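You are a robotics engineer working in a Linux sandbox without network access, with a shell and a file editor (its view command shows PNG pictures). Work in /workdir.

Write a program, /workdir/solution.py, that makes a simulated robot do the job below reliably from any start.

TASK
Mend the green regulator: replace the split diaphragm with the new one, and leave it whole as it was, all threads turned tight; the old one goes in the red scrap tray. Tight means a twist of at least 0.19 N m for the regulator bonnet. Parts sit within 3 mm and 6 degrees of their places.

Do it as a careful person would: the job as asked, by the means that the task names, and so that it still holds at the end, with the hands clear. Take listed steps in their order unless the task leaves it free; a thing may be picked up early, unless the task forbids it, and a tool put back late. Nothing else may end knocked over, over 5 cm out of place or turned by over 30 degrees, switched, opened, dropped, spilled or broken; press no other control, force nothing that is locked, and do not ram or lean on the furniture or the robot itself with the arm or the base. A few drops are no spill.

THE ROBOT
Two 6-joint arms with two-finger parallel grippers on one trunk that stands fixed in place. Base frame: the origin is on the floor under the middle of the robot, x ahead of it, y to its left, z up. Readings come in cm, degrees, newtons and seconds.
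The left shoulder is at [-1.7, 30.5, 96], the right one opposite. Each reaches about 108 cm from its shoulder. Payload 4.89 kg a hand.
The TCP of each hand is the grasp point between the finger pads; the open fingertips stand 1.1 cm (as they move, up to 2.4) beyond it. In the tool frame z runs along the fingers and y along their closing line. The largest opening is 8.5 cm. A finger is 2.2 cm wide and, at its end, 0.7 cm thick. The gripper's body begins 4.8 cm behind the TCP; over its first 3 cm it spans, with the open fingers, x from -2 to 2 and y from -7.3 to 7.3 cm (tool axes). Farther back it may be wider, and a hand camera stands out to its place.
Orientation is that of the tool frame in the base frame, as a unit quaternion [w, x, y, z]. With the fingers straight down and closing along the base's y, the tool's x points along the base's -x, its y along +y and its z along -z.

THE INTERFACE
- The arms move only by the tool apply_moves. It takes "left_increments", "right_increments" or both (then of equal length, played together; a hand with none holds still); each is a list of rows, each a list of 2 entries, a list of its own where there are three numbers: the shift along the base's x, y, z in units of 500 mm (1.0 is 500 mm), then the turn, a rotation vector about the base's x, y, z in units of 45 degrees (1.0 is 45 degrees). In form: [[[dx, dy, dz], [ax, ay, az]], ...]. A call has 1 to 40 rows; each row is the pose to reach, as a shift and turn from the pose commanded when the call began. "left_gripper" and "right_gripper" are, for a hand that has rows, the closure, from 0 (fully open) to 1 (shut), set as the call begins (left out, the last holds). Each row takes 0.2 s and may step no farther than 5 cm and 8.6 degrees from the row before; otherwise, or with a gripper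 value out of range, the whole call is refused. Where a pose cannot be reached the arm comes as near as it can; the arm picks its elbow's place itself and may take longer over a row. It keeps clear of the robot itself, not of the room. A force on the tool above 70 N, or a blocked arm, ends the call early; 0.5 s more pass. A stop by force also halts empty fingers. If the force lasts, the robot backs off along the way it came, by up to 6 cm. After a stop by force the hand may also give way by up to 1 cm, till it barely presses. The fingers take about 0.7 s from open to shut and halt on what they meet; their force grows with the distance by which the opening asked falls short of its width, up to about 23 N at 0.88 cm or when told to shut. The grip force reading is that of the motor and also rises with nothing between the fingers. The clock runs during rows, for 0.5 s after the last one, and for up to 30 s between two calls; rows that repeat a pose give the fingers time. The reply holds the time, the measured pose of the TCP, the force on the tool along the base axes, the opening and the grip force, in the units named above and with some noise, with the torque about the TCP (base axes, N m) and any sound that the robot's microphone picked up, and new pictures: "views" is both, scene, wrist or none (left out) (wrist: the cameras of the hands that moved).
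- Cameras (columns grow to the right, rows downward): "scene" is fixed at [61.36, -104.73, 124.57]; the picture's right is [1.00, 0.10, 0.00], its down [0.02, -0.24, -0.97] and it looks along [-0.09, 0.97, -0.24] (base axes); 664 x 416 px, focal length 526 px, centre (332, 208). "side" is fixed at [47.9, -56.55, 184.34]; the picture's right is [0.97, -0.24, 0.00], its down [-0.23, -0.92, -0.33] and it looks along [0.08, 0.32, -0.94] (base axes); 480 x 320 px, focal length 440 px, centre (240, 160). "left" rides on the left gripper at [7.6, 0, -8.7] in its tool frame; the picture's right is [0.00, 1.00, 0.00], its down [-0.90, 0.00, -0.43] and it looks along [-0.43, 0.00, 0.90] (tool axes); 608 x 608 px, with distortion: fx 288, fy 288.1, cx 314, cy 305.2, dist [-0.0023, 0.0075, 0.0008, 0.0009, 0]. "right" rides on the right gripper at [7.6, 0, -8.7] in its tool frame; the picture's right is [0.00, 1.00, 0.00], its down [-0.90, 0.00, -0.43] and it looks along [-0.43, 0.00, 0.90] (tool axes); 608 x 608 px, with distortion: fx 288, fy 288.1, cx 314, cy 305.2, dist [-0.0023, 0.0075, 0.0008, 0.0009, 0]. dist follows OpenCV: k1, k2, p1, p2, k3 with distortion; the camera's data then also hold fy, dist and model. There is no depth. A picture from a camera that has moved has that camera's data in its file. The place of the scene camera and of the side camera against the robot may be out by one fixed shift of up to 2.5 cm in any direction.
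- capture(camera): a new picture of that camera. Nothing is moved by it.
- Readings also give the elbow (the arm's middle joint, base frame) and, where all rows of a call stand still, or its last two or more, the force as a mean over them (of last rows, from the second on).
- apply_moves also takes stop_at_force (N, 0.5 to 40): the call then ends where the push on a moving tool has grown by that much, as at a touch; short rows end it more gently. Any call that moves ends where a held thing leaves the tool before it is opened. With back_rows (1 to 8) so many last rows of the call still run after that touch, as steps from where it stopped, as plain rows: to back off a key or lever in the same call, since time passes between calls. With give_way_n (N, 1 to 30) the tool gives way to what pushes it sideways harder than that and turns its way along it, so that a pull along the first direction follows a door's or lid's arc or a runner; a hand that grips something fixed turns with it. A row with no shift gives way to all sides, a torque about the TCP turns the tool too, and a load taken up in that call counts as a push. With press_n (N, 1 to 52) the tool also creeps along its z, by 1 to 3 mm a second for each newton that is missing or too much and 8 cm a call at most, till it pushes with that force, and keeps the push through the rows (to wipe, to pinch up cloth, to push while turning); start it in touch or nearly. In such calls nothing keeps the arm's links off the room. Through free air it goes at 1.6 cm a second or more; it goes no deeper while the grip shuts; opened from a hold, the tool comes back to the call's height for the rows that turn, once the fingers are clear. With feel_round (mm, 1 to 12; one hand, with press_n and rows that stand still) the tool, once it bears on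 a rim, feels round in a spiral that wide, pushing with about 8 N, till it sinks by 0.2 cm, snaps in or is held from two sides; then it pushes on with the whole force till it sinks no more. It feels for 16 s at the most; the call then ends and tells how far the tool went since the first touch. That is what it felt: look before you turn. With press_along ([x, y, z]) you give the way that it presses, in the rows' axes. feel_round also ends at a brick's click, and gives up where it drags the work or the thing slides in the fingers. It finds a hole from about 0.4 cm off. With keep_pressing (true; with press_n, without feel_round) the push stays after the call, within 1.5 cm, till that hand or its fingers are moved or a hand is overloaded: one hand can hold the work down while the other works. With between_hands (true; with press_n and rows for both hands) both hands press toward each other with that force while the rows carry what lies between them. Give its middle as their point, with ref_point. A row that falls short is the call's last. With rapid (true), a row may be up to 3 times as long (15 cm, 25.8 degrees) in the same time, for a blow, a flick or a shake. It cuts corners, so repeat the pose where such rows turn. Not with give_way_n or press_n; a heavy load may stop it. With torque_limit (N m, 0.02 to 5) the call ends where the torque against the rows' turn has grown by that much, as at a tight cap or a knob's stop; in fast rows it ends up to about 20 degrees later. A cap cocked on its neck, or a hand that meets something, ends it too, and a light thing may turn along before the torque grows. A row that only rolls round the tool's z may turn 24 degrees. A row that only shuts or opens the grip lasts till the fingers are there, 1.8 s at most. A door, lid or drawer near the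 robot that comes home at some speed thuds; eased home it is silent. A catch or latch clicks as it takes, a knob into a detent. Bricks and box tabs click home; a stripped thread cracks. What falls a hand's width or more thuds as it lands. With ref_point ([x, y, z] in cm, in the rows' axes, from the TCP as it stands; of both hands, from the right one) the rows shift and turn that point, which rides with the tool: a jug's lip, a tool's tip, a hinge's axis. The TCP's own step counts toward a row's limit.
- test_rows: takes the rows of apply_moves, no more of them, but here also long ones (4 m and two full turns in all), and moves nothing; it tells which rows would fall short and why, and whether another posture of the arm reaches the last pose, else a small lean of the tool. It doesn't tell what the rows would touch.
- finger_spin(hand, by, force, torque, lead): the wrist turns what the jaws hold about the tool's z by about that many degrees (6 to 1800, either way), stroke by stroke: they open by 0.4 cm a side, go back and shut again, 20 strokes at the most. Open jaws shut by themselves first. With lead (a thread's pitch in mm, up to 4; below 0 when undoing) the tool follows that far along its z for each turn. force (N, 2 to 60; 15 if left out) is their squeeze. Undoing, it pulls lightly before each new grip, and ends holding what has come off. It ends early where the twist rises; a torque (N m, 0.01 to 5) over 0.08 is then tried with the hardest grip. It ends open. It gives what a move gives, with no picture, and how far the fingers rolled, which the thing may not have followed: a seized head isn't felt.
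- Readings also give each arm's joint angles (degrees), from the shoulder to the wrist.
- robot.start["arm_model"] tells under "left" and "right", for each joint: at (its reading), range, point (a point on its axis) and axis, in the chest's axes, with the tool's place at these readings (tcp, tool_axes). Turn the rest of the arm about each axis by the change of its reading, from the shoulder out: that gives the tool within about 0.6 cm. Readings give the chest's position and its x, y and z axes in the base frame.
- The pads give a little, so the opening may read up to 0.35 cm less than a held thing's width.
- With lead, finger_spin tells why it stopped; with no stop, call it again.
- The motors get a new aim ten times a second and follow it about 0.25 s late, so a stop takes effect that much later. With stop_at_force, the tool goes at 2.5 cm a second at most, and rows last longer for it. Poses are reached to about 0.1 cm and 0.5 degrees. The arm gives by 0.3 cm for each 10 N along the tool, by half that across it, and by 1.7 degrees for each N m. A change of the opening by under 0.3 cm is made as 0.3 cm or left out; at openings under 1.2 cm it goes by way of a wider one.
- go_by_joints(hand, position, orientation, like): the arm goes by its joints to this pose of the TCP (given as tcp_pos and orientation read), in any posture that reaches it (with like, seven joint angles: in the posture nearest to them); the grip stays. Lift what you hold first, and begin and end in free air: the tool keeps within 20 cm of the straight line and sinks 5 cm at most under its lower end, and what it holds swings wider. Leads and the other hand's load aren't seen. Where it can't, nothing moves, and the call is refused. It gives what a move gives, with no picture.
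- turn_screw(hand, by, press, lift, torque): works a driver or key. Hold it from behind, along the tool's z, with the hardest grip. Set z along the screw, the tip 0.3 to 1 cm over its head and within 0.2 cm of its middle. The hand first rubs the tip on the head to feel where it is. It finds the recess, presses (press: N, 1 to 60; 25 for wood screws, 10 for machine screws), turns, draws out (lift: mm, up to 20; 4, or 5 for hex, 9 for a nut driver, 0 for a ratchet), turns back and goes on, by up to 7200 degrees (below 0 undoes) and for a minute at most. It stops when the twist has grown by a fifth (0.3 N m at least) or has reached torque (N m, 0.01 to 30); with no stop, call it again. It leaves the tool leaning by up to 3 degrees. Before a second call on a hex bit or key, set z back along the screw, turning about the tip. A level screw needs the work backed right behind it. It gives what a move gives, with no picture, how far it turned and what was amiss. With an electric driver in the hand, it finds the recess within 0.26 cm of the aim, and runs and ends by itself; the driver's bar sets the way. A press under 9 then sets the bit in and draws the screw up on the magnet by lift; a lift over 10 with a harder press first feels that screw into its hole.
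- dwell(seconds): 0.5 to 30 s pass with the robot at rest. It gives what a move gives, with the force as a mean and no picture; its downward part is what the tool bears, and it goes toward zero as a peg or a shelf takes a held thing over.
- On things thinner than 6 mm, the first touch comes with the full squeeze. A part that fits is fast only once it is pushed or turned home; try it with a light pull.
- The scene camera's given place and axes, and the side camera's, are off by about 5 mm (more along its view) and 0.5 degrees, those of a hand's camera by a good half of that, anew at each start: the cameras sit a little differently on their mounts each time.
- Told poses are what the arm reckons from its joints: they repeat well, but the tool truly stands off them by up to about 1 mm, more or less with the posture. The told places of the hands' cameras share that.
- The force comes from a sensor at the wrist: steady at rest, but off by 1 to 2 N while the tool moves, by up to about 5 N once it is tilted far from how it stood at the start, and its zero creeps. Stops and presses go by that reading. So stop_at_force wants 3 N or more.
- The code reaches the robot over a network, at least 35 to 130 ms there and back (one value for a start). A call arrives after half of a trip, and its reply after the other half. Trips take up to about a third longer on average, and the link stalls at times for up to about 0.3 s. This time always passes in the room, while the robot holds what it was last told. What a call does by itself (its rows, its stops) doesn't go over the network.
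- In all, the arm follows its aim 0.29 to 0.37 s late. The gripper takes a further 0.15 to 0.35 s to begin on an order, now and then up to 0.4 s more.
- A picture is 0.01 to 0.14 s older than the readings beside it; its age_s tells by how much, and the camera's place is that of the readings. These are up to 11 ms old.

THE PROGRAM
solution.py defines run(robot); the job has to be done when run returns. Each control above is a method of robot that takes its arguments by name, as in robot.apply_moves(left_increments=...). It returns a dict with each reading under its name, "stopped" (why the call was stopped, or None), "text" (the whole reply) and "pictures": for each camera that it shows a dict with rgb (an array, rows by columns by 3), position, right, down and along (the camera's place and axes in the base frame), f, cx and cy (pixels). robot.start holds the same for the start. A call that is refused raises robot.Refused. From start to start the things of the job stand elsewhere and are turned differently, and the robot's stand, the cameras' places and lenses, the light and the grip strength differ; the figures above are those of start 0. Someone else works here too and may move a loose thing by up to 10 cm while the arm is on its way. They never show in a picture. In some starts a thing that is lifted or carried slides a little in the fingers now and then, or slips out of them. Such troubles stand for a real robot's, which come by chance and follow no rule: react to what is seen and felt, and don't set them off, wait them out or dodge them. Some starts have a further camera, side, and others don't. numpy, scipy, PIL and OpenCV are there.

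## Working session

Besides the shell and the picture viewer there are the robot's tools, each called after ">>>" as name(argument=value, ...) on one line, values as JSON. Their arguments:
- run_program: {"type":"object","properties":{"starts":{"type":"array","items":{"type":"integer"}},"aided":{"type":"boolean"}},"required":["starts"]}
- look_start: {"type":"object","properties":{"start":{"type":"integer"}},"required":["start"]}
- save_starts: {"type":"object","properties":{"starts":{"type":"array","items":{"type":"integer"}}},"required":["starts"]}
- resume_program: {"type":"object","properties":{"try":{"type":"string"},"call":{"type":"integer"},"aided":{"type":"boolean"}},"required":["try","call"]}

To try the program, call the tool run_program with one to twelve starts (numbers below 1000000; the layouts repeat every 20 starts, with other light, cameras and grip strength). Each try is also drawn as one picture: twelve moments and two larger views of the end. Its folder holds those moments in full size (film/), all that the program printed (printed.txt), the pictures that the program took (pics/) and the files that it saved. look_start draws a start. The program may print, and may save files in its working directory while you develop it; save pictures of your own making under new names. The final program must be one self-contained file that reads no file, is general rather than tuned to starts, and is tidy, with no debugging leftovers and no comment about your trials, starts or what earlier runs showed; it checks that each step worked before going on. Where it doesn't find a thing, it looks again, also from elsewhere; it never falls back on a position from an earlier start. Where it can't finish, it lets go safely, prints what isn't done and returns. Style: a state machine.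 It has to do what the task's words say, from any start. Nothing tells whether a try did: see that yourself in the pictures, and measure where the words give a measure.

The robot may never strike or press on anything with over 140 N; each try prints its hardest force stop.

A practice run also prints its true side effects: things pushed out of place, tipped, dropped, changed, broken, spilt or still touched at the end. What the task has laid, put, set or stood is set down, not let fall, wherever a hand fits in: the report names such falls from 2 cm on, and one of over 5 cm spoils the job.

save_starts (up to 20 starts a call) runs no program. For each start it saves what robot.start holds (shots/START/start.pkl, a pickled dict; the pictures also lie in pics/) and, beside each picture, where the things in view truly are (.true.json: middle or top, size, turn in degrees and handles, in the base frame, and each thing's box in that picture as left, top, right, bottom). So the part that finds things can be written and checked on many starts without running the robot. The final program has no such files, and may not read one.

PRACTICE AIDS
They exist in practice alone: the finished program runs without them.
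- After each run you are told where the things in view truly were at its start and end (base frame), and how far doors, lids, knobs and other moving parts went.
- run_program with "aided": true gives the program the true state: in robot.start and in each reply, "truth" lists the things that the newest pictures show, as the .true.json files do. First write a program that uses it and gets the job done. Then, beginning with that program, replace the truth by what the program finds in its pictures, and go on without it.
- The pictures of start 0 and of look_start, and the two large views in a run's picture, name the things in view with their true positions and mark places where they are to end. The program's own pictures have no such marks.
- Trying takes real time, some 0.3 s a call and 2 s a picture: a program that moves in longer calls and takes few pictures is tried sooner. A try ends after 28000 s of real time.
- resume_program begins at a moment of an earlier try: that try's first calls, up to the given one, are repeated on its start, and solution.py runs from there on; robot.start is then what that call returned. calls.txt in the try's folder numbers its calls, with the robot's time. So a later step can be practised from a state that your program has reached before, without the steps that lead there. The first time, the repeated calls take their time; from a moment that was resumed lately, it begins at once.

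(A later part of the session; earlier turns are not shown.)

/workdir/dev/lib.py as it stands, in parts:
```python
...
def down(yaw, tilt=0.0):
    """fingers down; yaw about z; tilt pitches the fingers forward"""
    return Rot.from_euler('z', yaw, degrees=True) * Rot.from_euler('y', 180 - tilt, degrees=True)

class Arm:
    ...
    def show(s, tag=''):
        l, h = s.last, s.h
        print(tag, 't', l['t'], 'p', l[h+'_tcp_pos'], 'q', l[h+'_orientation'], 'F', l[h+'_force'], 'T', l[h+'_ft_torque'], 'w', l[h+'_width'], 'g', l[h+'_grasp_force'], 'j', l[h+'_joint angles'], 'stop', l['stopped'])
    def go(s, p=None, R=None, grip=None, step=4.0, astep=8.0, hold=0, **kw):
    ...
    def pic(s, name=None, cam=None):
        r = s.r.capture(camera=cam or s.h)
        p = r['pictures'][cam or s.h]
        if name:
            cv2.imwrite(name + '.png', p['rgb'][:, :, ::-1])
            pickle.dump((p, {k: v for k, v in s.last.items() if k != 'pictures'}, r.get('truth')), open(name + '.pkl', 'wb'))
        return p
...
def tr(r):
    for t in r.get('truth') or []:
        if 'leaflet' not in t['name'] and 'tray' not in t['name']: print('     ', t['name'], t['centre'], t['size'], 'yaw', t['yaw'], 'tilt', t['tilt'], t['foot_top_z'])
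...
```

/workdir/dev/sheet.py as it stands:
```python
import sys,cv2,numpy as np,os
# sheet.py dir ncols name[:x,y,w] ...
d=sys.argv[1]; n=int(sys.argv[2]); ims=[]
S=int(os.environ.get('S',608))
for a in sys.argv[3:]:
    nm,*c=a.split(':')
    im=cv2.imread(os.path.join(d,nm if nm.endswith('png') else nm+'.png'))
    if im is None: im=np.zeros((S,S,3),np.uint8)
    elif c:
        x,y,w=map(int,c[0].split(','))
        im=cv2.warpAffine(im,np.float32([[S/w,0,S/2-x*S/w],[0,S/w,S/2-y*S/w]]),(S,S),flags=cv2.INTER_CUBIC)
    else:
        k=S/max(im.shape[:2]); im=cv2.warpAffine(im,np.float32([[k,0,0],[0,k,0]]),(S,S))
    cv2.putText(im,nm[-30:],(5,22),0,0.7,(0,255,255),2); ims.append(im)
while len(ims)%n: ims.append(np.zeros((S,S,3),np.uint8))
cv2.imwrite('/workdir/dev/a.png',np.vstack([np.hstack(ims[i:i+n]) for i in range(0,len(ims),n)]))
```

View /workdir/dev/a.png

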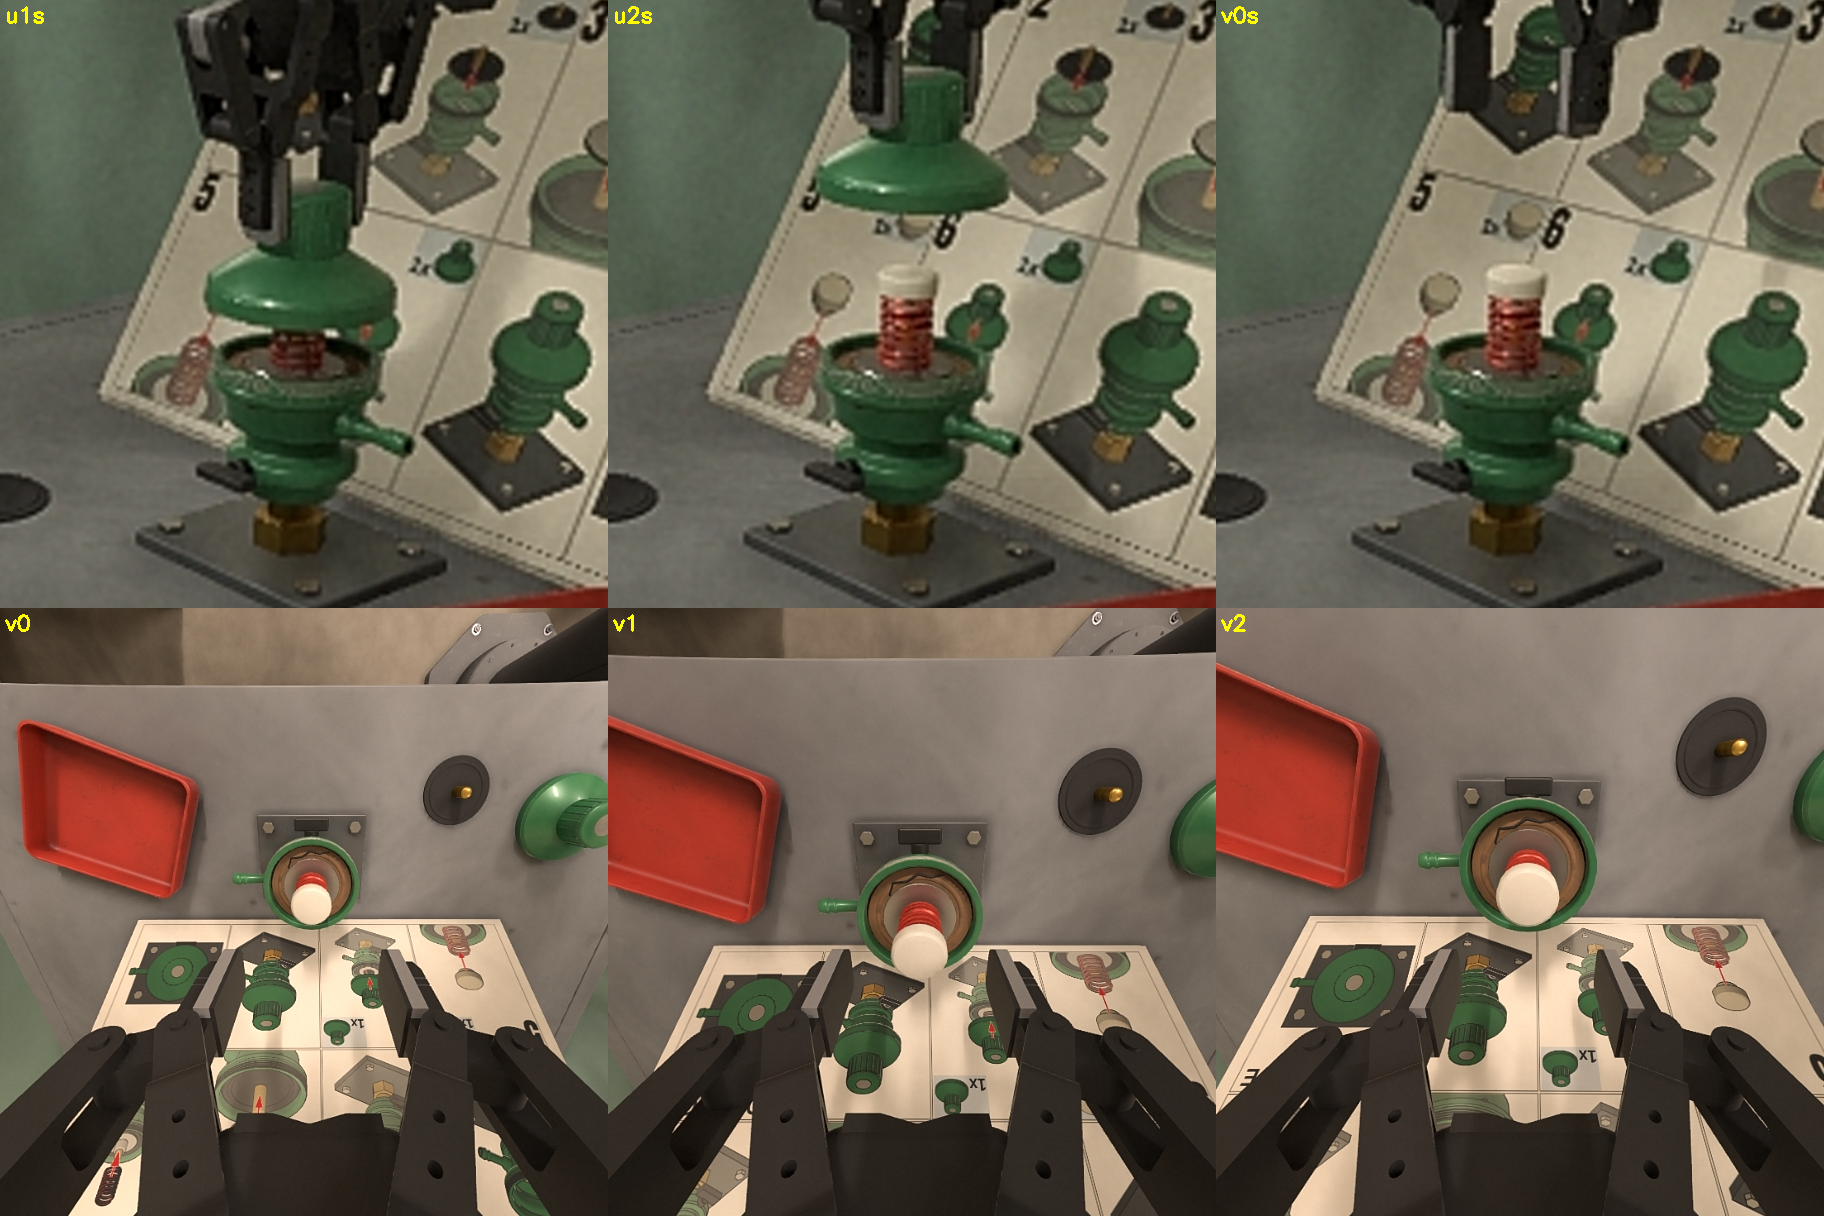

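```bash
cd /workdir; tail -3 runs/005_start0/calls.txt; cat dev/lib.py > solution.py; cat >> solution.py <<'E'

def cl(w): return float(np.clip((8.5 - w) / 8.5, 0, 1))
def run(robot):
    a = Arm(robot, 'right')
    b = np.array([63.5, -21.4, 0]); R = down(45)
    parts = [('button', 104.95, 4.2, 101.8, b - 8.5 * U - 10 * V),
             ('spring', 103.0, 4.0, 99.2, b - 0 * U - 10 * V),
             ('plate', 101.7, 3.2, 99.0, b + 8 * U - 10 * V),
             ('old', 101.7, 2.6, 98.8, np.array([74.0, -37.9, 0.4]))]
    for name, zg, w, foot, q in parts:
        a.go(b + 108 * Z, R, grip=cl(w))
        a.go(b + zg * Z, step=1, hold=1); a.pic(name + '0')
        a.go(grip=1.0, hold=5); a.show(name + ' grip')
        a.go(b + (zg + 2.5) * Z, step=0.5); a.go(b + 110 * Z); a.show(name + ' up'); a.pic(name + '1')
        zz = zg - foot + 90
        a.go(q + 110 * Z); a.go(q + (zz + 0.4) * Z); a.pic(name + '2')
        a.go(q + (zz - 0.4) * Z, stop_at_force=3, step=0.1); a.show(name + ' set')
        a.go(grip=cl(w), hold=4)
        a.go(a.p + 4 * Z, step=1); a.pic(name + '3')
        a.go(q + 109 * Z)
        a.go(b + 107 * Z + 3 * V); a.pic(name + '4'); tr(robot.capture(camera='scene'))
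    a.go(b + 101 * Z + 6 * V + 8 * Z, grip=0); a.go(b + 103 * Z + 0 * V); a.pic('body0')
    a.go(b + 115 * Z - 6 * V); a.pic('all')
E
```

```text
105 193.6 s capture
106 194.6 s apply_moves
107 194.6 s capture
```

>>> resume_program(try="runs/005_start0", call=107, aided=true)

```text
start 0: the program ran to its end; ended at 286 s after 77 calls; force stops 0; side effects: none; picture: runs/006_start0/film.png
truly, at the start (base frame, cm): new diaphragm middle [48.9, -16.0, 91.2], turned -149.0 degrees; regulator bonnet middle [63.5, -21.4, 101.5], turned -45.0 degrees; red scrap tray top [74.0, -37.9, 90.4], turned -66.0 degrees; regulator leaflet middle [74.8, -9.0, 103.3], turned -45.0 degrees
truly, at the end (base frame, cm): new diaphragm middle [48.9, -16.0, 91.2], turned -149.0 degrees; pressure plate middle [62.2, -34.1, 90.7], turned -45.0 degrees; range spring middle [56.4, -28.4, 91.6], turned -45.0 degrees; spring button middle [50.5, -22.5, 90.8], turned -45.0 degrees; regulator bonnet middle [43.0, -6.5, 92.6], turned 28.0 degrees; split diaphragm middle [74.0, -37.9, 91.6], turned -45.0 degrees; red scrap tray top [74.0, -37.9, 90.4], turned -66.0 degrees; regulator leaflet middle [74.8, -9.0, 103.3], turned -45.0 degrees; red scrap tray middle [74.0, -37.9, 91.5], turned -66.0 degrees
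 yaw -45.0 tilt 0 [98.8, 101.2]
plate grip t 243.1 p [63.49, -21.47, 101.7] q [0.003, -0.379, 0.925, -0.001] F [-0.2, -0.7, 0.3] T [0.08, -0.03, 0.0] w 1.69 g 22.7 j [7.0, 16.1, 0.0, 90.1, 106.6, 90.0, -37.6] stop None
plate up t 245.9 p [63.49, -21.46, 109.96] q [0.002, -0.379, 0.925, -0.001] F [0.2, -0.6, -0.7] T [0.08, 0.03, -0.01] w 1.69 g 22.3 j [7.0, 14.1, 0.0, 80.4, 94.8, 90.0, -37.6] stop None
plate set t 251.6 p [62.11, -34.15, 92.68] q [0.003, -0.379, 0.925, -0.001] F [0.9, -0.6, 0.6] T [0.07, 0.09, 0.02] w 1.69 g 22.7 j [-5.8, 15.4, 0.0, 105.5, 121.2, 89.9, -50.4] stop stopped in row 8 (right hand): the force on the tool changed by as much as was asked; the commanded pose now lies on the row's line, as far along as the tool got
      new diaphragm [48.9, -16.0, 91.2] [6.3, 6.1, 2.4] yaw -149.0 tilt 0 [90.0, 92.4]
      pressure plate [62.2, -34.1, 90.7] [4.4, 4.4, 1.4] yaw -45.0 tilt 0 [90.0, 91.4]
      range spring [56.4, -28.4, 91.6] [2.5, 2.4, 3.3] yaw -45.0 tilt 0 [90.0, 93.3]
      spring button [50.5, -22.5, 90.8] [2.7, 2.6, 1.6] yaw -45.0 tilt 0 [90.0, 91.6]
      regulator bonnet [43.0, -6.5, 92.6] [8.3, 8.3, 5.2] yaw 28.0 tilt 0 [90.0, 95.2]
      split diaphragm [63.5, -21.4, 100.0] [6.3, 6.1, 2.4] yaw -45.0 tilt 0 [98.8, 101.2]
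old grip t 265.1 p [63.48, -21.38, 101.72] q [-0.001, -0.384, 0.924, 0.001] F [0.4, -0.3, 0.7] T [0.03, 0.07, 0.01] w 1.01 g 22.3 j [7.0, 16.3, 0.0, 89.7, 105.9, 90.0, -38.1] stop None
old up t 267.9 p [63.5, -21.37, 110.01] q [-0.001, -0.384, 0.924, 0.001] F [0.4, -0.5, -0.1] T [0.06, 0.05, -0.01] w 1.01 g 23.4 j [7.0, 14.4, 0.0, 79.9, 94.1, 90.0, -38.1] stop None
old set t 273.7 p [73.95, -37.92, 93.32] q [-0.001, -0.384, 0.924, 0.001] F [0.8, -0.4, 0.7] T [0.05, 0.05, 0.01] w 1.01 g 22.6 j [-7.9, 29.3, 0.0, 84.0, 113.1, 90.0, -53.1] stop stopped in row 8 (right hand): the force on the tool changed by as much as was asked; the commanded pose now lies on the row's line, as far along as the tool got
      new diaphragm [48.9, -16.0, 91.2] [6.3, 6.1, 2.4] yaw -149.0 tilt 0 [90.0, 92.4]
      pressure plate [62.2, -34.1, 90.7] [4.4, 4.4, 1.4] yaw -45.0 tilt 0 [90.0, 91.4]
      range spring [56.4, -28.4, 91.6] [2.5, 2.4, 3.3] yaw -45.0 tilt 0 [90.0, 93.3]
      spring button [50.5, -22.5, 90.8] [2.7, 2.6, 1.6] yaw -45.0 tilt 0 [90.0, 91.6]
      regulator bonnet [43.0, -6.5, 92.6] [8.3, 8.3, 5.2] yaw 28.0 tilt 0 [90.0, 95.2]
      split diaphragm [74.0, -37.9, 91.6] [6.3, 6.1, 2.4] yaw -45.0 tilt 0 [90.4, 92.8]
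```

```bash
cd /workdir/runs/006_start0; cut -c1-200 printed.txt | grep -v "new diaph" | sed 's/ j \[.*\]//'; S=450 python3 /workdir/dev/sheet.py . 4 button0:314,350,240 button1:314,350,240 button3:314,310,240 button4:314,260,240 spring0:314,350,240 spring1:314,350,240 spring3:314,310,240 spring4:314,260,240 plate0:314,350,240 plate1:314,350,240 plate3:314,310,240 plate4:314,260,240 old0:314,350,240 old1:314,350,240 old3:314,310,240 old4:314,260,240; tail -1 calls.txt
```

```text
button grip t 200.7 p [63.51, -21.43, 105.02] q [0.001, -0.383, 0.924, 0.0] F [0.5, -0.3, 0.1] T [0.04, 0.06, 0.02] w 2.66 g 23.1 stop None
button up t 203.3 p [63.51, -21.41, 110.04] q [0.0, -0.383, 0.924, 0.001] F [-0.1, -0.5, -0.2] T [0.05, -0.01, 0.0] w 2.66 g 22.6 stop None
button set t 208.9 p [50.47, -22.49, 93.16] q [-0.001, -0.384, 0.924, 0.0] F [0.1, -0.1, 1.1] T [0.0, 0.01, 0.02] w 2.66 g 22.9 stop stopped in row 8 (righ
      pressure plate [63.5, -21.4, 99.7] [4.4, 4.4, 1.4] yaw -45.0 tilt 0 [99.0, 100.4]
      range spring [63.5, -21.4, 100.9] [2.5, 2.4, 3.3] yaw -45.0 tilt 0 [99.2, 102.5]
      spring button [50.5, -22.5, 90.8] [2.7, 2.6, 1.6] yaw -45.0 tilt 0 [90.0, 91.6]
      regulator bonnet [43.0, -6.5, 92.6] [8.3, 8.3, 5.2] yaw 28.0 tilt 0 [90.0, 95.2]
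      split diaphragm [63.5, -21.4, 100.0] [6.3, 6.1, 2.4] yaw -45.0 tilt 0 [98.8, 101.2]
spring grip t 221.8 p [63.47, -21.39, 103.02] q [-0.001, -0.384, 0.924, 0.0] F [0.1, 0.2, 0.5] T [-0.02, 0.01, 0.02] w 2.48 g 22.8 stop None
spring up t 224.7 p [63.47, -21.42, 110.02] q [-0.001, -0.384, 0.924, 0.0] F [0.0, -0.1, -0.8] T [0.0, 0.01, -0.01] w 2.48 g 23.0 stop None
spring set t 230.0 p [56.41, -28.46, 93.77] q [-0.001, -0.384, 0.924, 0.0] F [0.2, -0.2, 0.4] T [0.02, -0.01, -0.01] w 2.48 g 22.3 stop stopped in row 9 (r
      pressure plate [63.5, -21.4, 99.7] [4.4, 4.4, 1.4] yaw -45.0 tilt 0 [99.0, 100.4]
      range spring [56.4, -28.4, 91.6] [2.5, 2.4, 3.3] yaw -45.0 tilt 0 [90.0, 93.3]
      spring button [50.5, -22.5, 90.8] [2.7, 2.6, 1.6] yaw -45.0 tilt 0 [90.0, 91.6]
      regulator bonnet [43.0, -6.5, 92.6] [8.3, 8.3, 5.2] yaw 28.0 tilt 0 [90.0, 95.2]
      split diaphragm [63.5, -21.4, 100.0] [6.3, 6.1, 2.4] yaw -45.0 tilt 0 [98.8, 101.2]
plate grip t 243.1 p [63.49, -21.47, 101.7] q [0.003, -0.379, 0.925, -0.001] F [-0.2, -0.7, 0.3] T [0.08, -0.03, 0.0] w 1.69 g 22.7 stop None
plate up t 245.9 p [63.49, -21.46, 109.96] q [0.002, -0.379, 0.925, -0.001] F [0.2, -0.6, -0.7] T [0.08, 0.03, -0.01] w 1.69 g 22.3 stop None
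plate set t 251.6 p [62.11, -34.15, 92.68] q [0.003, -0.379, 0.925, -0.001] F [0.9, -0.6, 0.6] T [0.07, 0.09, 0.02] w 1.69 g 22.7 stop stopped in row 8 (
      pressure plate [62.2, -34.1, 90.7] [4.4, 4.4, 1.4] yaw -45.0 tilt 0 [90.0, 91.4]
      range spring [56.4, -28.4, 91.6] [2.5, 2.4, 3.3] yaw -45.0 tilt 0 [90.0, 93.3]
      spring button [50.5, -22.5, 90.8] [2.7, 2.6, 1.6] yaw -45.0 tilt 0 [90.0, 91.6]
      regulator bonnet [43.0, -6.5, 92.6] [8.3, 8.3, 5.2] yaw 28.0 tilt 0 [90.0, 95.2]
      split diaphragm [63.5, -21.4, 100.0] [6.3, 6.1, 2.4] yaw -45.0 tilt 0 [98.8, 101.2]
old grip t 265.1 p [63.48, -21.38, 101.72] q [-0.001, -0.384, 0.924, 0.001] F [0.4, -0.3, 0.7] T [0.03, 0.07, 0.01] w 1.01 g 22.3 stop None
old up t 267.9 p [63.5, -21.37, 110.01] q [-0.001, -0.384, 0.924, 0.001] F [0.4, -0.5, -0.1] T [0.06, 0.05, -0.01] w 1.01 g 23.4 stop None
old set t 273.7 p [73.95, -37.92, 93.32] q [-0.001, -0.384, 0.924, 0.001] F [0.8, -0.4, 0.7] T [0.05, 0.05, 0.01] w 1.01 g 22.6 stop stopped in row 8 (rig
      pressure plate [62.2, -34.1, 90.7] [4.4, 4.4, 1.4] yaw -45.0 tilt 0 [90.0, 91.4]
      range spring [56.4, -28.4, 91.6] [2.5, 2.4, 3.3] yaw -45.0 tilt 0 [90.0, 93.3]
      spring button [50.5, -22.5, 90.8] [2.7, 2.6, 1.6] yaw -45.0 tilt 0 [90.0, 91.6]
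      regulator bonnet [43.0, -6.5, 92.6] [8.3, 8.3, 5.2] yaw 28.0 tilt 0 [90.0, 95.2]
      split diaphragm [74.0, -37.9, 91.6] [6.3, 6.1, 2.4] yaw -45.0 tilt 0 [90.4, 92.8]
184 285.7 s capture
```

View /workdir/dev/a.png

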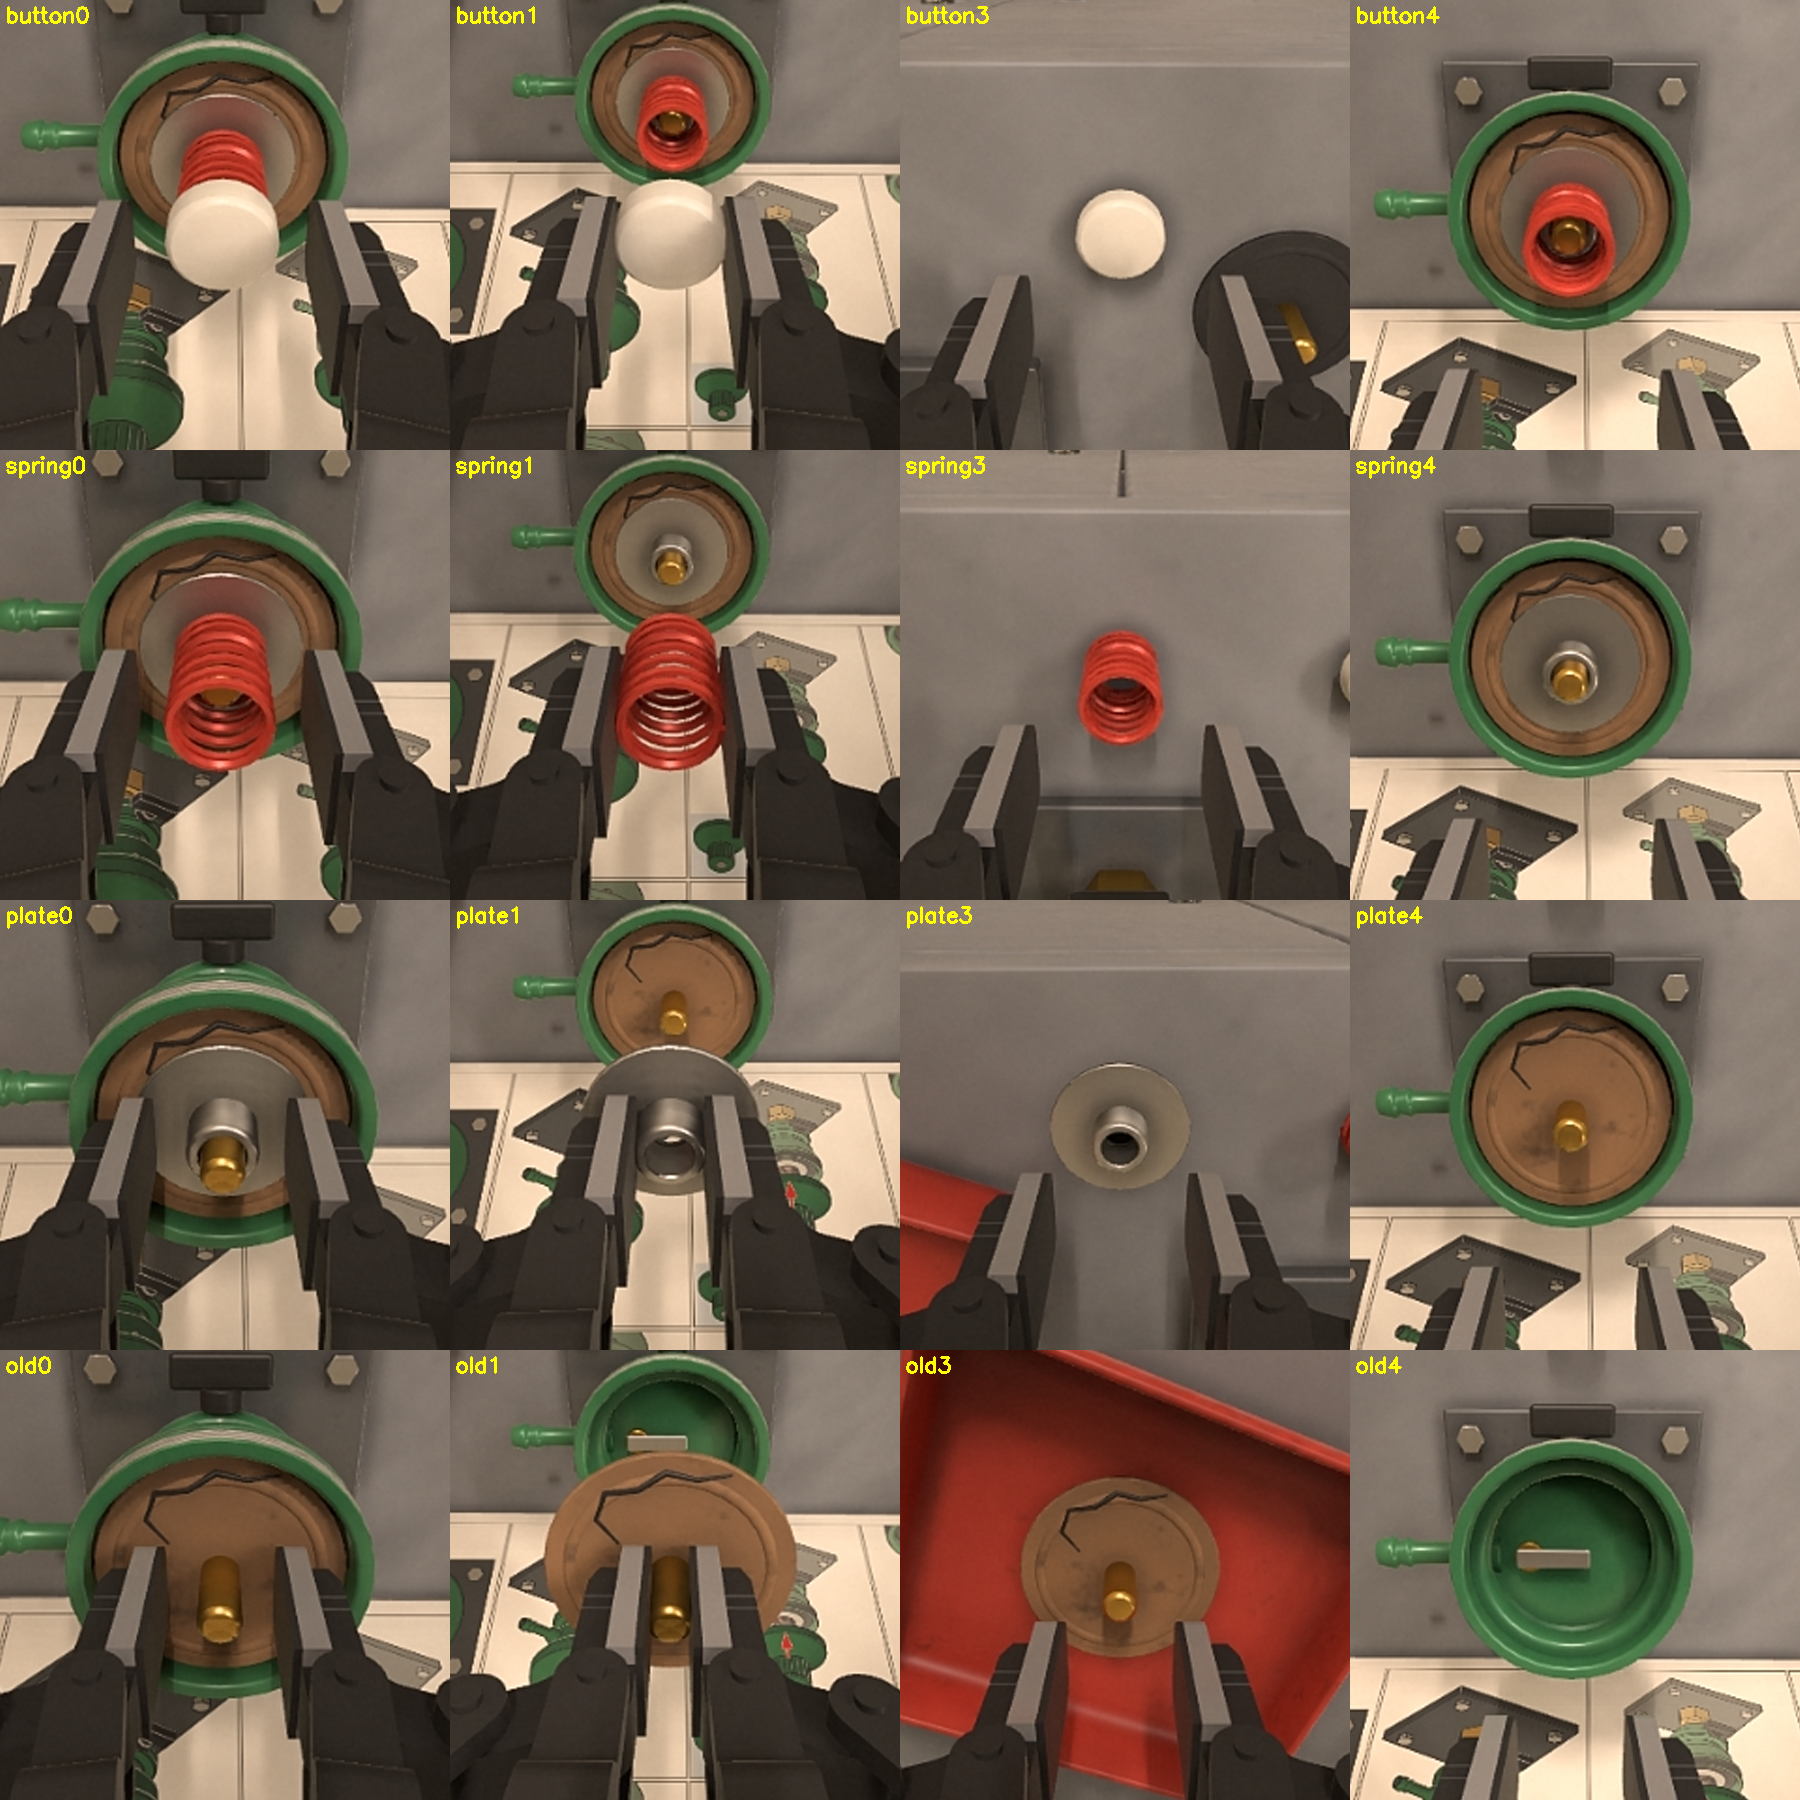

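```bash
cd /workdir; cat >> dev/lib.py <<'E'
def cl(w): return float(np.clip((8.5 - w) / 8.5, 0, 1))
def where(robot, name, cam='scene'):
    for t in robot.capture(camera=cam).get('truth') or []:
        if name in t['name'] and 'centre' in t: return np.array(t['centre'][:2] + [0.0])
E
cat dev/lib.py > solution.py; cat >> solution.py <<'E'

def run(robot):
    a = Arm(robot, 'right')
    b = np.array([63.5, -21.4, 0]); R = down(45)
    parts = [('new', 101.7, 2.6, 98.8, np.array([48.9, -16.0, 0])),
             ('plate', 101.7, 3.2, 99.0, b + 8 * U - 10 * V),
             ('spring', 103.0, 4.0, 99.2, b - 0 * U - 10 * V),
             ('button', 104.95, 4.2, 101.8, b - 8.5 * U - 10 * V)]
    for name, zg, w, foot, q in parts:
        zz = zg - foot + 90
        a.go(q + 110 * Z, R, grip=cl(w))
        a.go(q + (zz + 3) * Z); a.go(q + zz * Z, step=1, hold=1)
        a.go(grip=1.0, hold=5); a.show(name + ' grip')
        a.go(q + 110 * Z); a.go(b + 110 * Z); a.go(b + (zg + 2.6) * Z, hold=1); a.pic(name + '1')
        a.go(b + (zg + 0.25) * Z, stop_at_force=3, step=0.15); a.show(name + ' near')
        p = a.p.copy()
        for d in (V, -V):
            for s in (0.1, 0.2, 0.3):
                a.go(p + s * d, hold=3)
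                print('   side', s, np.round((np.array(a.last['right_tcp_pos']) - b) @ V, 2), np.round(np.array(a.last['right_mean force']) @ V, 2), a.last['right_mean force'])
                if abs(np.array(a.last['right_mean force']) @ V) > 2: break
            a.go(p)
        a.go(b + (zg - 0.4) * Z, stop_at_force=3, step=0.1); a.show(name + ' set')
        a.go(grip=cl(w), hold=4)
        a.go(b + 107 * Z, step=1)
        a.go(b + 107 * Z + 3 * V); a.pic(name + '4'); tr(robot.capture(camera='scene'))
    q = np.array([43.05, -6.5, 0])
    a.go(b + 112 * Z); a.go(q + 112 * Z, grip=0.3); a.go(q + 95.4 * Z, hold=1); a.go(grip=1.0, hold=5); a.show('bonnet')
    a.go(q + 112 * Z); a.go(b + 112 * Z, down(45 + 90)); a.pic('bonnet1')
    a.go(b + 106.2 * Z, step=1.5); a.show('over')
    a.go(b + 104.3 * Z, stop_at_force=4, step=0.1); a.show('down'); tr(robot.capture(camera='scene'))
E
```

```text
(no output)
```

>>> resume_program(try="runs/006_start0", call=184, aided=true)

```text
start 0: the program ran to its end; ended at 423 s after 102 calls; force stops 0; side effects: mend bonnet is still touched; picture: runs/007_start0/film.png
truly, at the start (base frame, cm): new diaphragm middle [48.9, -16.0, 91.2], turned -149.0 degrees; regulator bonnet middle [63.5, -21.4, 101.5], turned -45.0 degrees; red scrap tray top [74.0, -37.9, 90.4], turned -66.0 degrees; regulator leaflet middle [74.8, -9.0, 103.3], turned -45.0 degrees
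truly, at the end (base frame, cm): new diaphragm middle [63.5, -21.4, 102.4], turned -149.0 degrees; pressure plate middle [74.0, -37.9, 91.1], turned -45.0 degrees; regulator bonnet middle [63.6, -21.4, 103.4], turned 118.0 degrees; split diaphragm middle [63.4, -21.4, 100.0], turned -45.0 degrees; red scrap tray top [74.0, -37.9, 90.4], turned -66.0 degrees; regulator leaflet middle [74.8, -9.0, 103.3], turned -45.0 degrees; red scrap tray middle [74.0, -37.9, 91.5], turned -66.0 degrees
2, -21.43, 107.21] q [-0.001, -0.383, 0.924, 0.001] F [0.8, -0.3, 0.8] T [0.04, 0.14, 0.01] w 2.66 g 22.5 j [7.0, 14.8, 0.0, 83.5, 98.2, 90.0, -38.1] stop stopped in row 5 (right hand): the force on the tool changed by as much as was asked; the commanded pose now lies on the row's line, as far along as the tool got
   side 0.1 0.07 -0.07 [0.4, -0.5, 0.27]
   side 0.2 0.14 -0.02 [0.5, -0.53, 0.05]
   side 0.3 0.27 -0.49 [0.18, -0.88, 0.49]
   side 0.1 -0.14 0.54 [0.93, -0.16, 0.4]
   side 0.2 -0.14 0.25 [0.75, -0.39, -0.1]
   side 0.3 -0.28 0.05 [0.57, -0.5, 0.07]
button set t 403.3 p [63.47, -21.45, 107.21] q [-0.001, -0.383, 0.924, 0.001] F [-0.2, -1.1, 0.0] T [0.08, 0.04, 0.01] w 2.66 g 22.5 j [7.0, 14.8, 0.0, 83.5, 98.2, 90.0, -38.1] stop stopped in row 3 (right hand): the force on the tool changed by as much as was asked; the commanded pose now lies on the row's line, as far along as the tool got
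      new diaphragm [63.5, -21.4, 102.4] [6.3, 6.1, 2.4] yaw -149.0 tilt 0 [101.2, 103.6]
      pressure plate [74.0, -37.9, 91.1] [4.4, 4.4, 1.4] yaw -45.0 tilt 0 [90.4, 91.8]
      range spring [63.4, -21.5, 103.1] [2.5, 2.4, 3.3] yaw -53.0 tilt 0 [101.4, 104.7]
      spring button [63.5, -21.4, 104.8] [2.7, 2.6, 1.6] yaw -45.0 tilt 0 [104.0, 105.6]
      regulator bonnet [43.0, -6.5, 92.6] [8.3, 8.3, 5.2] yaw 28.0 tilt 0 [90.0, 95.2]
      split diaphragm [63.4, -21.4, 100.0] [6.3, 6.1, 2.4] yaw -45.0 tilt 0 [98.8, 101.2]
bonnet t 415.2 p [43.06, -6.54, 95.43] q [0.0, -0.383, 0.924, 0.001] F [0.5, -0.2, 0.0] T [0.02, 0.06, 0.0] w 3.96 g 23.0 j [28.6, 6.8, 0.0, 111.5, 118.2, 89.9, -16.5] stop None
over t 421.6 p [63.61, -21.4, 106.29] q [-0.002, 0.923, -0.384, 0.001] F [0.1, -1.0, -0.5] T [0.09, 0.04, 0.02] w 3.96 g 22.0 j [7.0, 14.9, 0.0, 84.8, 100.0, 89.8, -127.8] stop None
down t 422.9 p [63.6, -21.4, 106.28] q [-0.002, 0.923, -0.384, 0.001] F [0.2, -0.9, 0.9] T [0.08, 0.03, 0.01] w 3.96 g 22.7 j [7.0, 14.9, 0.0, 84.8, 99.9, 89.8, -127.8] stop stopped in row 4 (right hand): the force on the tool changed by as much as was asked; the commanded pose now lies on the row's line, as far along as the tool got
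      new diaphragm [63.5, -21.4, 102.4] [6.3, 6.1, 2.4] yaw -149.0 tilt 0 [101.2, 103.6]
      pressure plate [74.0, -37.9, 91.1] [4.4, 4.4, 1.4] yaw -45.0 tilt 0 [90.4, 91.8]
      regulator bonnet [63.6, -21.4, 103.4] [8.3, 8.3, 5.2] yaw 118.0 tilt 0 [100.8, 106.1]
      split diaphragm [63.4, -21.4, 100.0] [6.3, 6.1, 2.4] yaw -45.0 tilt 0 [98.8, 101.2]
```

```bash
cd /workdir/runs/007_start0; cut -c1-200 printed.txt | grep -v "split diaph" | sed 's/ j \[.*\]//'; S=450 python3 /workdir/dev/sheet.py . 4 new1:314,330,300 plate1:314,330,300 spring1:314,330,300 button1:314,330,300 new4:314,260,240 plate4:314,260,240 spring4:314,260,240 bonnet1:314,330,300 ; tail -1 calls.txt
```

```text
new grip t 293.8 p [48.88, -15.9, 92.85] q [0.001, -0.383, 0.924, 0.002] F [0.7, -0.7, 0.4] T [0.07, 0.07, 0.0] w 1.01 g 22.9 stop None
new near t 299.8 p [63.53, -21.35, 104.04] q [0.001, -0.383, 0.924, 0.001] F [0.3, -0.6, 0.9] T [0.07, 0.02, 0.0] w 1.01 g 23.1 stop stopped in row 4 (righ
   side 0.1 0.11 -0.24 [0.36, -0.7, 0.49]
   side 0.2 0.18 -0.21 [0.33, -0.62, 0.21]
   side 0.3 0.34 -0.57 [0.03, -0.83, 0.14]
   side 0.1 -0.06 0.01 [0.35, -0.33, 0.32]
   side 0.2 -0.16 -0.06 [0.47, -0.56, 0.28]
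   side 0.3 -0.3 0.56 [0.85, -0.06, 0.13]
new set t 312.0 p [63.47, -21.38, 104.02] q [0.001, -0.383, 0.924, 0.001] F [0.4, -0.6, 0.4] T [0.03, 0.08, -0.01] w 1.01 g 23.1 stop stopped in row 3 (rig
      new diaphragm [63.5, -21.4, 102.4] [6.3, 6.1, 2.4] yaw -149.0 tilt 0 [101.2, 103.6]
      pressure plate [74.0, -37.9, 91.1] [4.4, 4.4, 1.4] yaw -45.0 tilt 0 [90.4, 91.8]
      range spring [56.4, -28.4, 91.6] [2.5, 2.4, 3.3] yaw -52.0 tilt 0 [90.0, 93.3]
      spring button [50.5, -22.5, 90.8] [2.7, 2.6, 1.6] yaw -45.0 tilt 0 [90.0, 91.6]
      regulator bonnet [43.0, -6.5, 92.6] [8.3, 8.3, 5.2] yaw 28.0 tilt 0 [90.0, 95.2]
plate grip t 323.9 p [62.1, -34.07, 92.7] q [0.001, -0.383, 0.924, 0.002] F [0.7, -0.4, 0.4] T [0.04, 0.09, 0.0] w 0.0 g 18.9 stop None
plate near t 329.6 p [63.52, -21.32, 105.97] q [0.002, -0.383, 0.924, 0.0] F [-0.4, -0.5, 3.8] T [0.07, 0.08, -0.01] w 0.0 g 13.6 stop stopped in row 3 (ri
   side 0.1 0.09 -0.33 [-0.1, -0.36, 3.09]
   side 0.2 0.25 -0.6 [-0.12, -0.73, 3.14]
   side 0.3 0.4 -0.82 [-0.21, -0.95, 3.05]
   side 0.1 -0.01 1.16 [1.03, 0.61, 3.26]
   side 0.2 -0.12 1.22 [1.17, 0.55, 3.86]
   side 0.3 -0.25 0.91 [0.82, 0.46, 4.13]
plate set t 341.8 p [63.53, -21.33, 105.99] q [0.001, -0.383, 0.924, -0.001] F [0.7, -0.3, 0.6] T [0.03, 0.06, 0.0] w 0.0 g 18.8 stop stopped in row 3 (rig
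      new diaphragm [63.5, -21.4, 102.4] [6.3, 6.1, 2.4] yaw -149.0 tilt 0 [101.2, 103.6]
      pressure plate [74.0, -37.9, 91.1] [4.4, 4.4, 1.4] yaw -45.0 tilt 0 [90.4, 91.8]
      range spring [56.4, -28.4, 91.6] [2.5, 2.4, 3.3] yaw -52.0 tilt 0 [90.0, 93.3]
      spring button [50.5, -22.5, 90.8] [2.7, 2.6, 1.6] yaw -45.0 tilt 0 [90.0, 91.6]
      regulator bonnet [43.0, -6.5, 92.6] [8.3, 8.3, 5.2] yaw 28.0 tilt 0 [90.0, 95.2]
spring grip t 353.2 p [56.41, -28.47, 93.77] q [0.0, -0.383, 0.924, 0.001] F [0.4, 0.1, 0.0] T [-0.02, 0.07, 0.01] w 2.45 g 22.6 stop None
spring near t 361.2 p [63.51, -21.35, 105.21] q [-0.001, -0.383, 0.924, 0.001] F [0.4, -0.6, 0.8] T [0.06, 0.05, 0.02] w 2.45 g 22.9 stop stopped in row 6 
   side 0.1 0.09 -0.0 [0.58, -0.58, 0.07]
   side 0.2 0.19 -0.15 [0.46, -0.67, -0.14]
   side 0.3 0.35 -0.03 [0.41, -0.45, -0.07]
   side 0.1 -0.07 0.06 [0.44, -0.35, -0.23]
   side 0.2 -0.18 0.14 [0.46, -0.26, -0.29]
   side 0.3 -0.25 0.16 [0.72, -0.49, -0.28]
spring set t 373.5 p [63.49, -21.34, 105.19] q [-0.001, -0.383, 0.924, 0.001] F [0.6, -0.4, 0.0] T [0.05, 0.05, 0.0] w 2.45 g 22.6 stop stopped in row 4 (r
      new diaphragm [63.5, -21.4, 102.4] [6.3, 6.1, 2.4] yaw -149.0 tilt 0 [101.2, 103.6]
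      pressure plate [74.0, -37.9, 91.1] [4.4, 4.4, 1.4] yaw -45.0 tilt 0 [90.4, 91.8]
      range spring [63.5, -21.3, 103.1] [2.5, 2.4, 3.3] yaw -53.0 tilt 0 [101.4, 104.8]
      spring button [50.5, -22.5, 90.8] [2.7, 2.6, 1.6] yaw -45.0 tilt 0 [90.0, 91.6]
      regulator bonnet [43.0, -6.5, 92.6] [8.3, 8.3, 5.2] yaw 28.0 tilt 0 [90.0, 95.2]
button grip t 385.1 p [50.41, -22.46, 93.21] q [-0.001, -0.383, 0.924, 0.001] F [0.7, -0.6, 0.3] T [0.06, 0.1, 0.01] w 2.66 g 23.1 stop None
button near t 391.1 p [63.52, -21.43, 107.21] q [-0.001, -0.383, 0.924, 0.001] F [0.8, -0.3, 0.8] T [0.04, 0.14, 0.01] w 2.66 g 22.5 stop stopped in row 5 (
   side 0.1 0.07 -0.07 [0.4, -0.5, 0.27]
   side 0.2 0.14 -0.02 [0.5, -0.53, 0.05]
   side 0.3 0.27 -0.49 [0.18, -0.88, 0.49]
   side 0.1 -0.14 0.54 [0.93, -0.16, 0.4]
   side 0.2 -0.14 0.25 [0.75, -0.39, -0.1]
   side 0.3 -0.28 0.05 [0.57, -0.5, 0.07]
button set t 403.3 p [63.47, -21.45, 107.21] q [-0.001, -0.383, 0.924, 0.001] F [-0.2, -1.1, 0.0] T [0.08, 0.04, 0.01] w 2.66 g 22.5 stop stopped in row 3 (
      new diaphragm [63.5, -21.4, 102.4] [6.3, 6.1, 2.4] yaw -149.0 tilt 0 [101.2, 103.6]
      pressure plate [74.0, -37.9, 91.1] [4.4, 4.4, 1.4] yaw -45.0 tilt 0 [90.4, 91.8]
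      range spring [63.4, -21.5, 103.1] [2.5, 2.4, 3.3] yaw -53.0 tilt 0 [101.4, 104.7]
      spring button [63.5, -21.4, 104.8] [2.7, 2.6, 1.6] yaw -45.0 tilt 0 [104.0, 105.6]
      regulator bonnet [43.0, -6.5, 92.6] [8.3, 8.3, 5.2] yaw 28.0 tilt 0 [90.0, 95.2]
bonnet t 415.2 p [43.06, -6.54, 95.43] q [0.0, -0.383, 0.924, 0.001] F [0.5, -0.2, 0.0] T [0.02, 0.06, 0.0] w 3.96 g 23.0 stop None
over t 421.6 p [63.61, -21.4, 106.29] q [-0.002, 0.923, -0.384, 0.001] F [0.1, -1.0, -0.5] T [0.09, 0.04, 0.02] w 3.96 g 22.0 stop None
down t 422.9 p [63.6, -21.4, 106.28] q [-0.002, 0.923, -0.384, 0.001] F [0.2, -0.9, 0.9] T [0.08, 0.03, 0.01] w 3.96 g 22.7 stop stopped in row 4 (right ha
      new diaphragm [63.5, -21.4, 102.4] [6.3, 6.1, 2.4] yaw -149.0 tilt 0 [101.2, 103.6]
      pressure plate [74.0, -37.9, 91.1] [4.4, 4.4, 1.4] yaw -45.0 tilt 0 [90.4, 91.8]
      regulator bonnet [63.6, -21.4, 103.4] [8.3, 8.3, 5.2] yaw 118.0 tilt 0 [100.8, 106.1]
286 423.0 s capture
```

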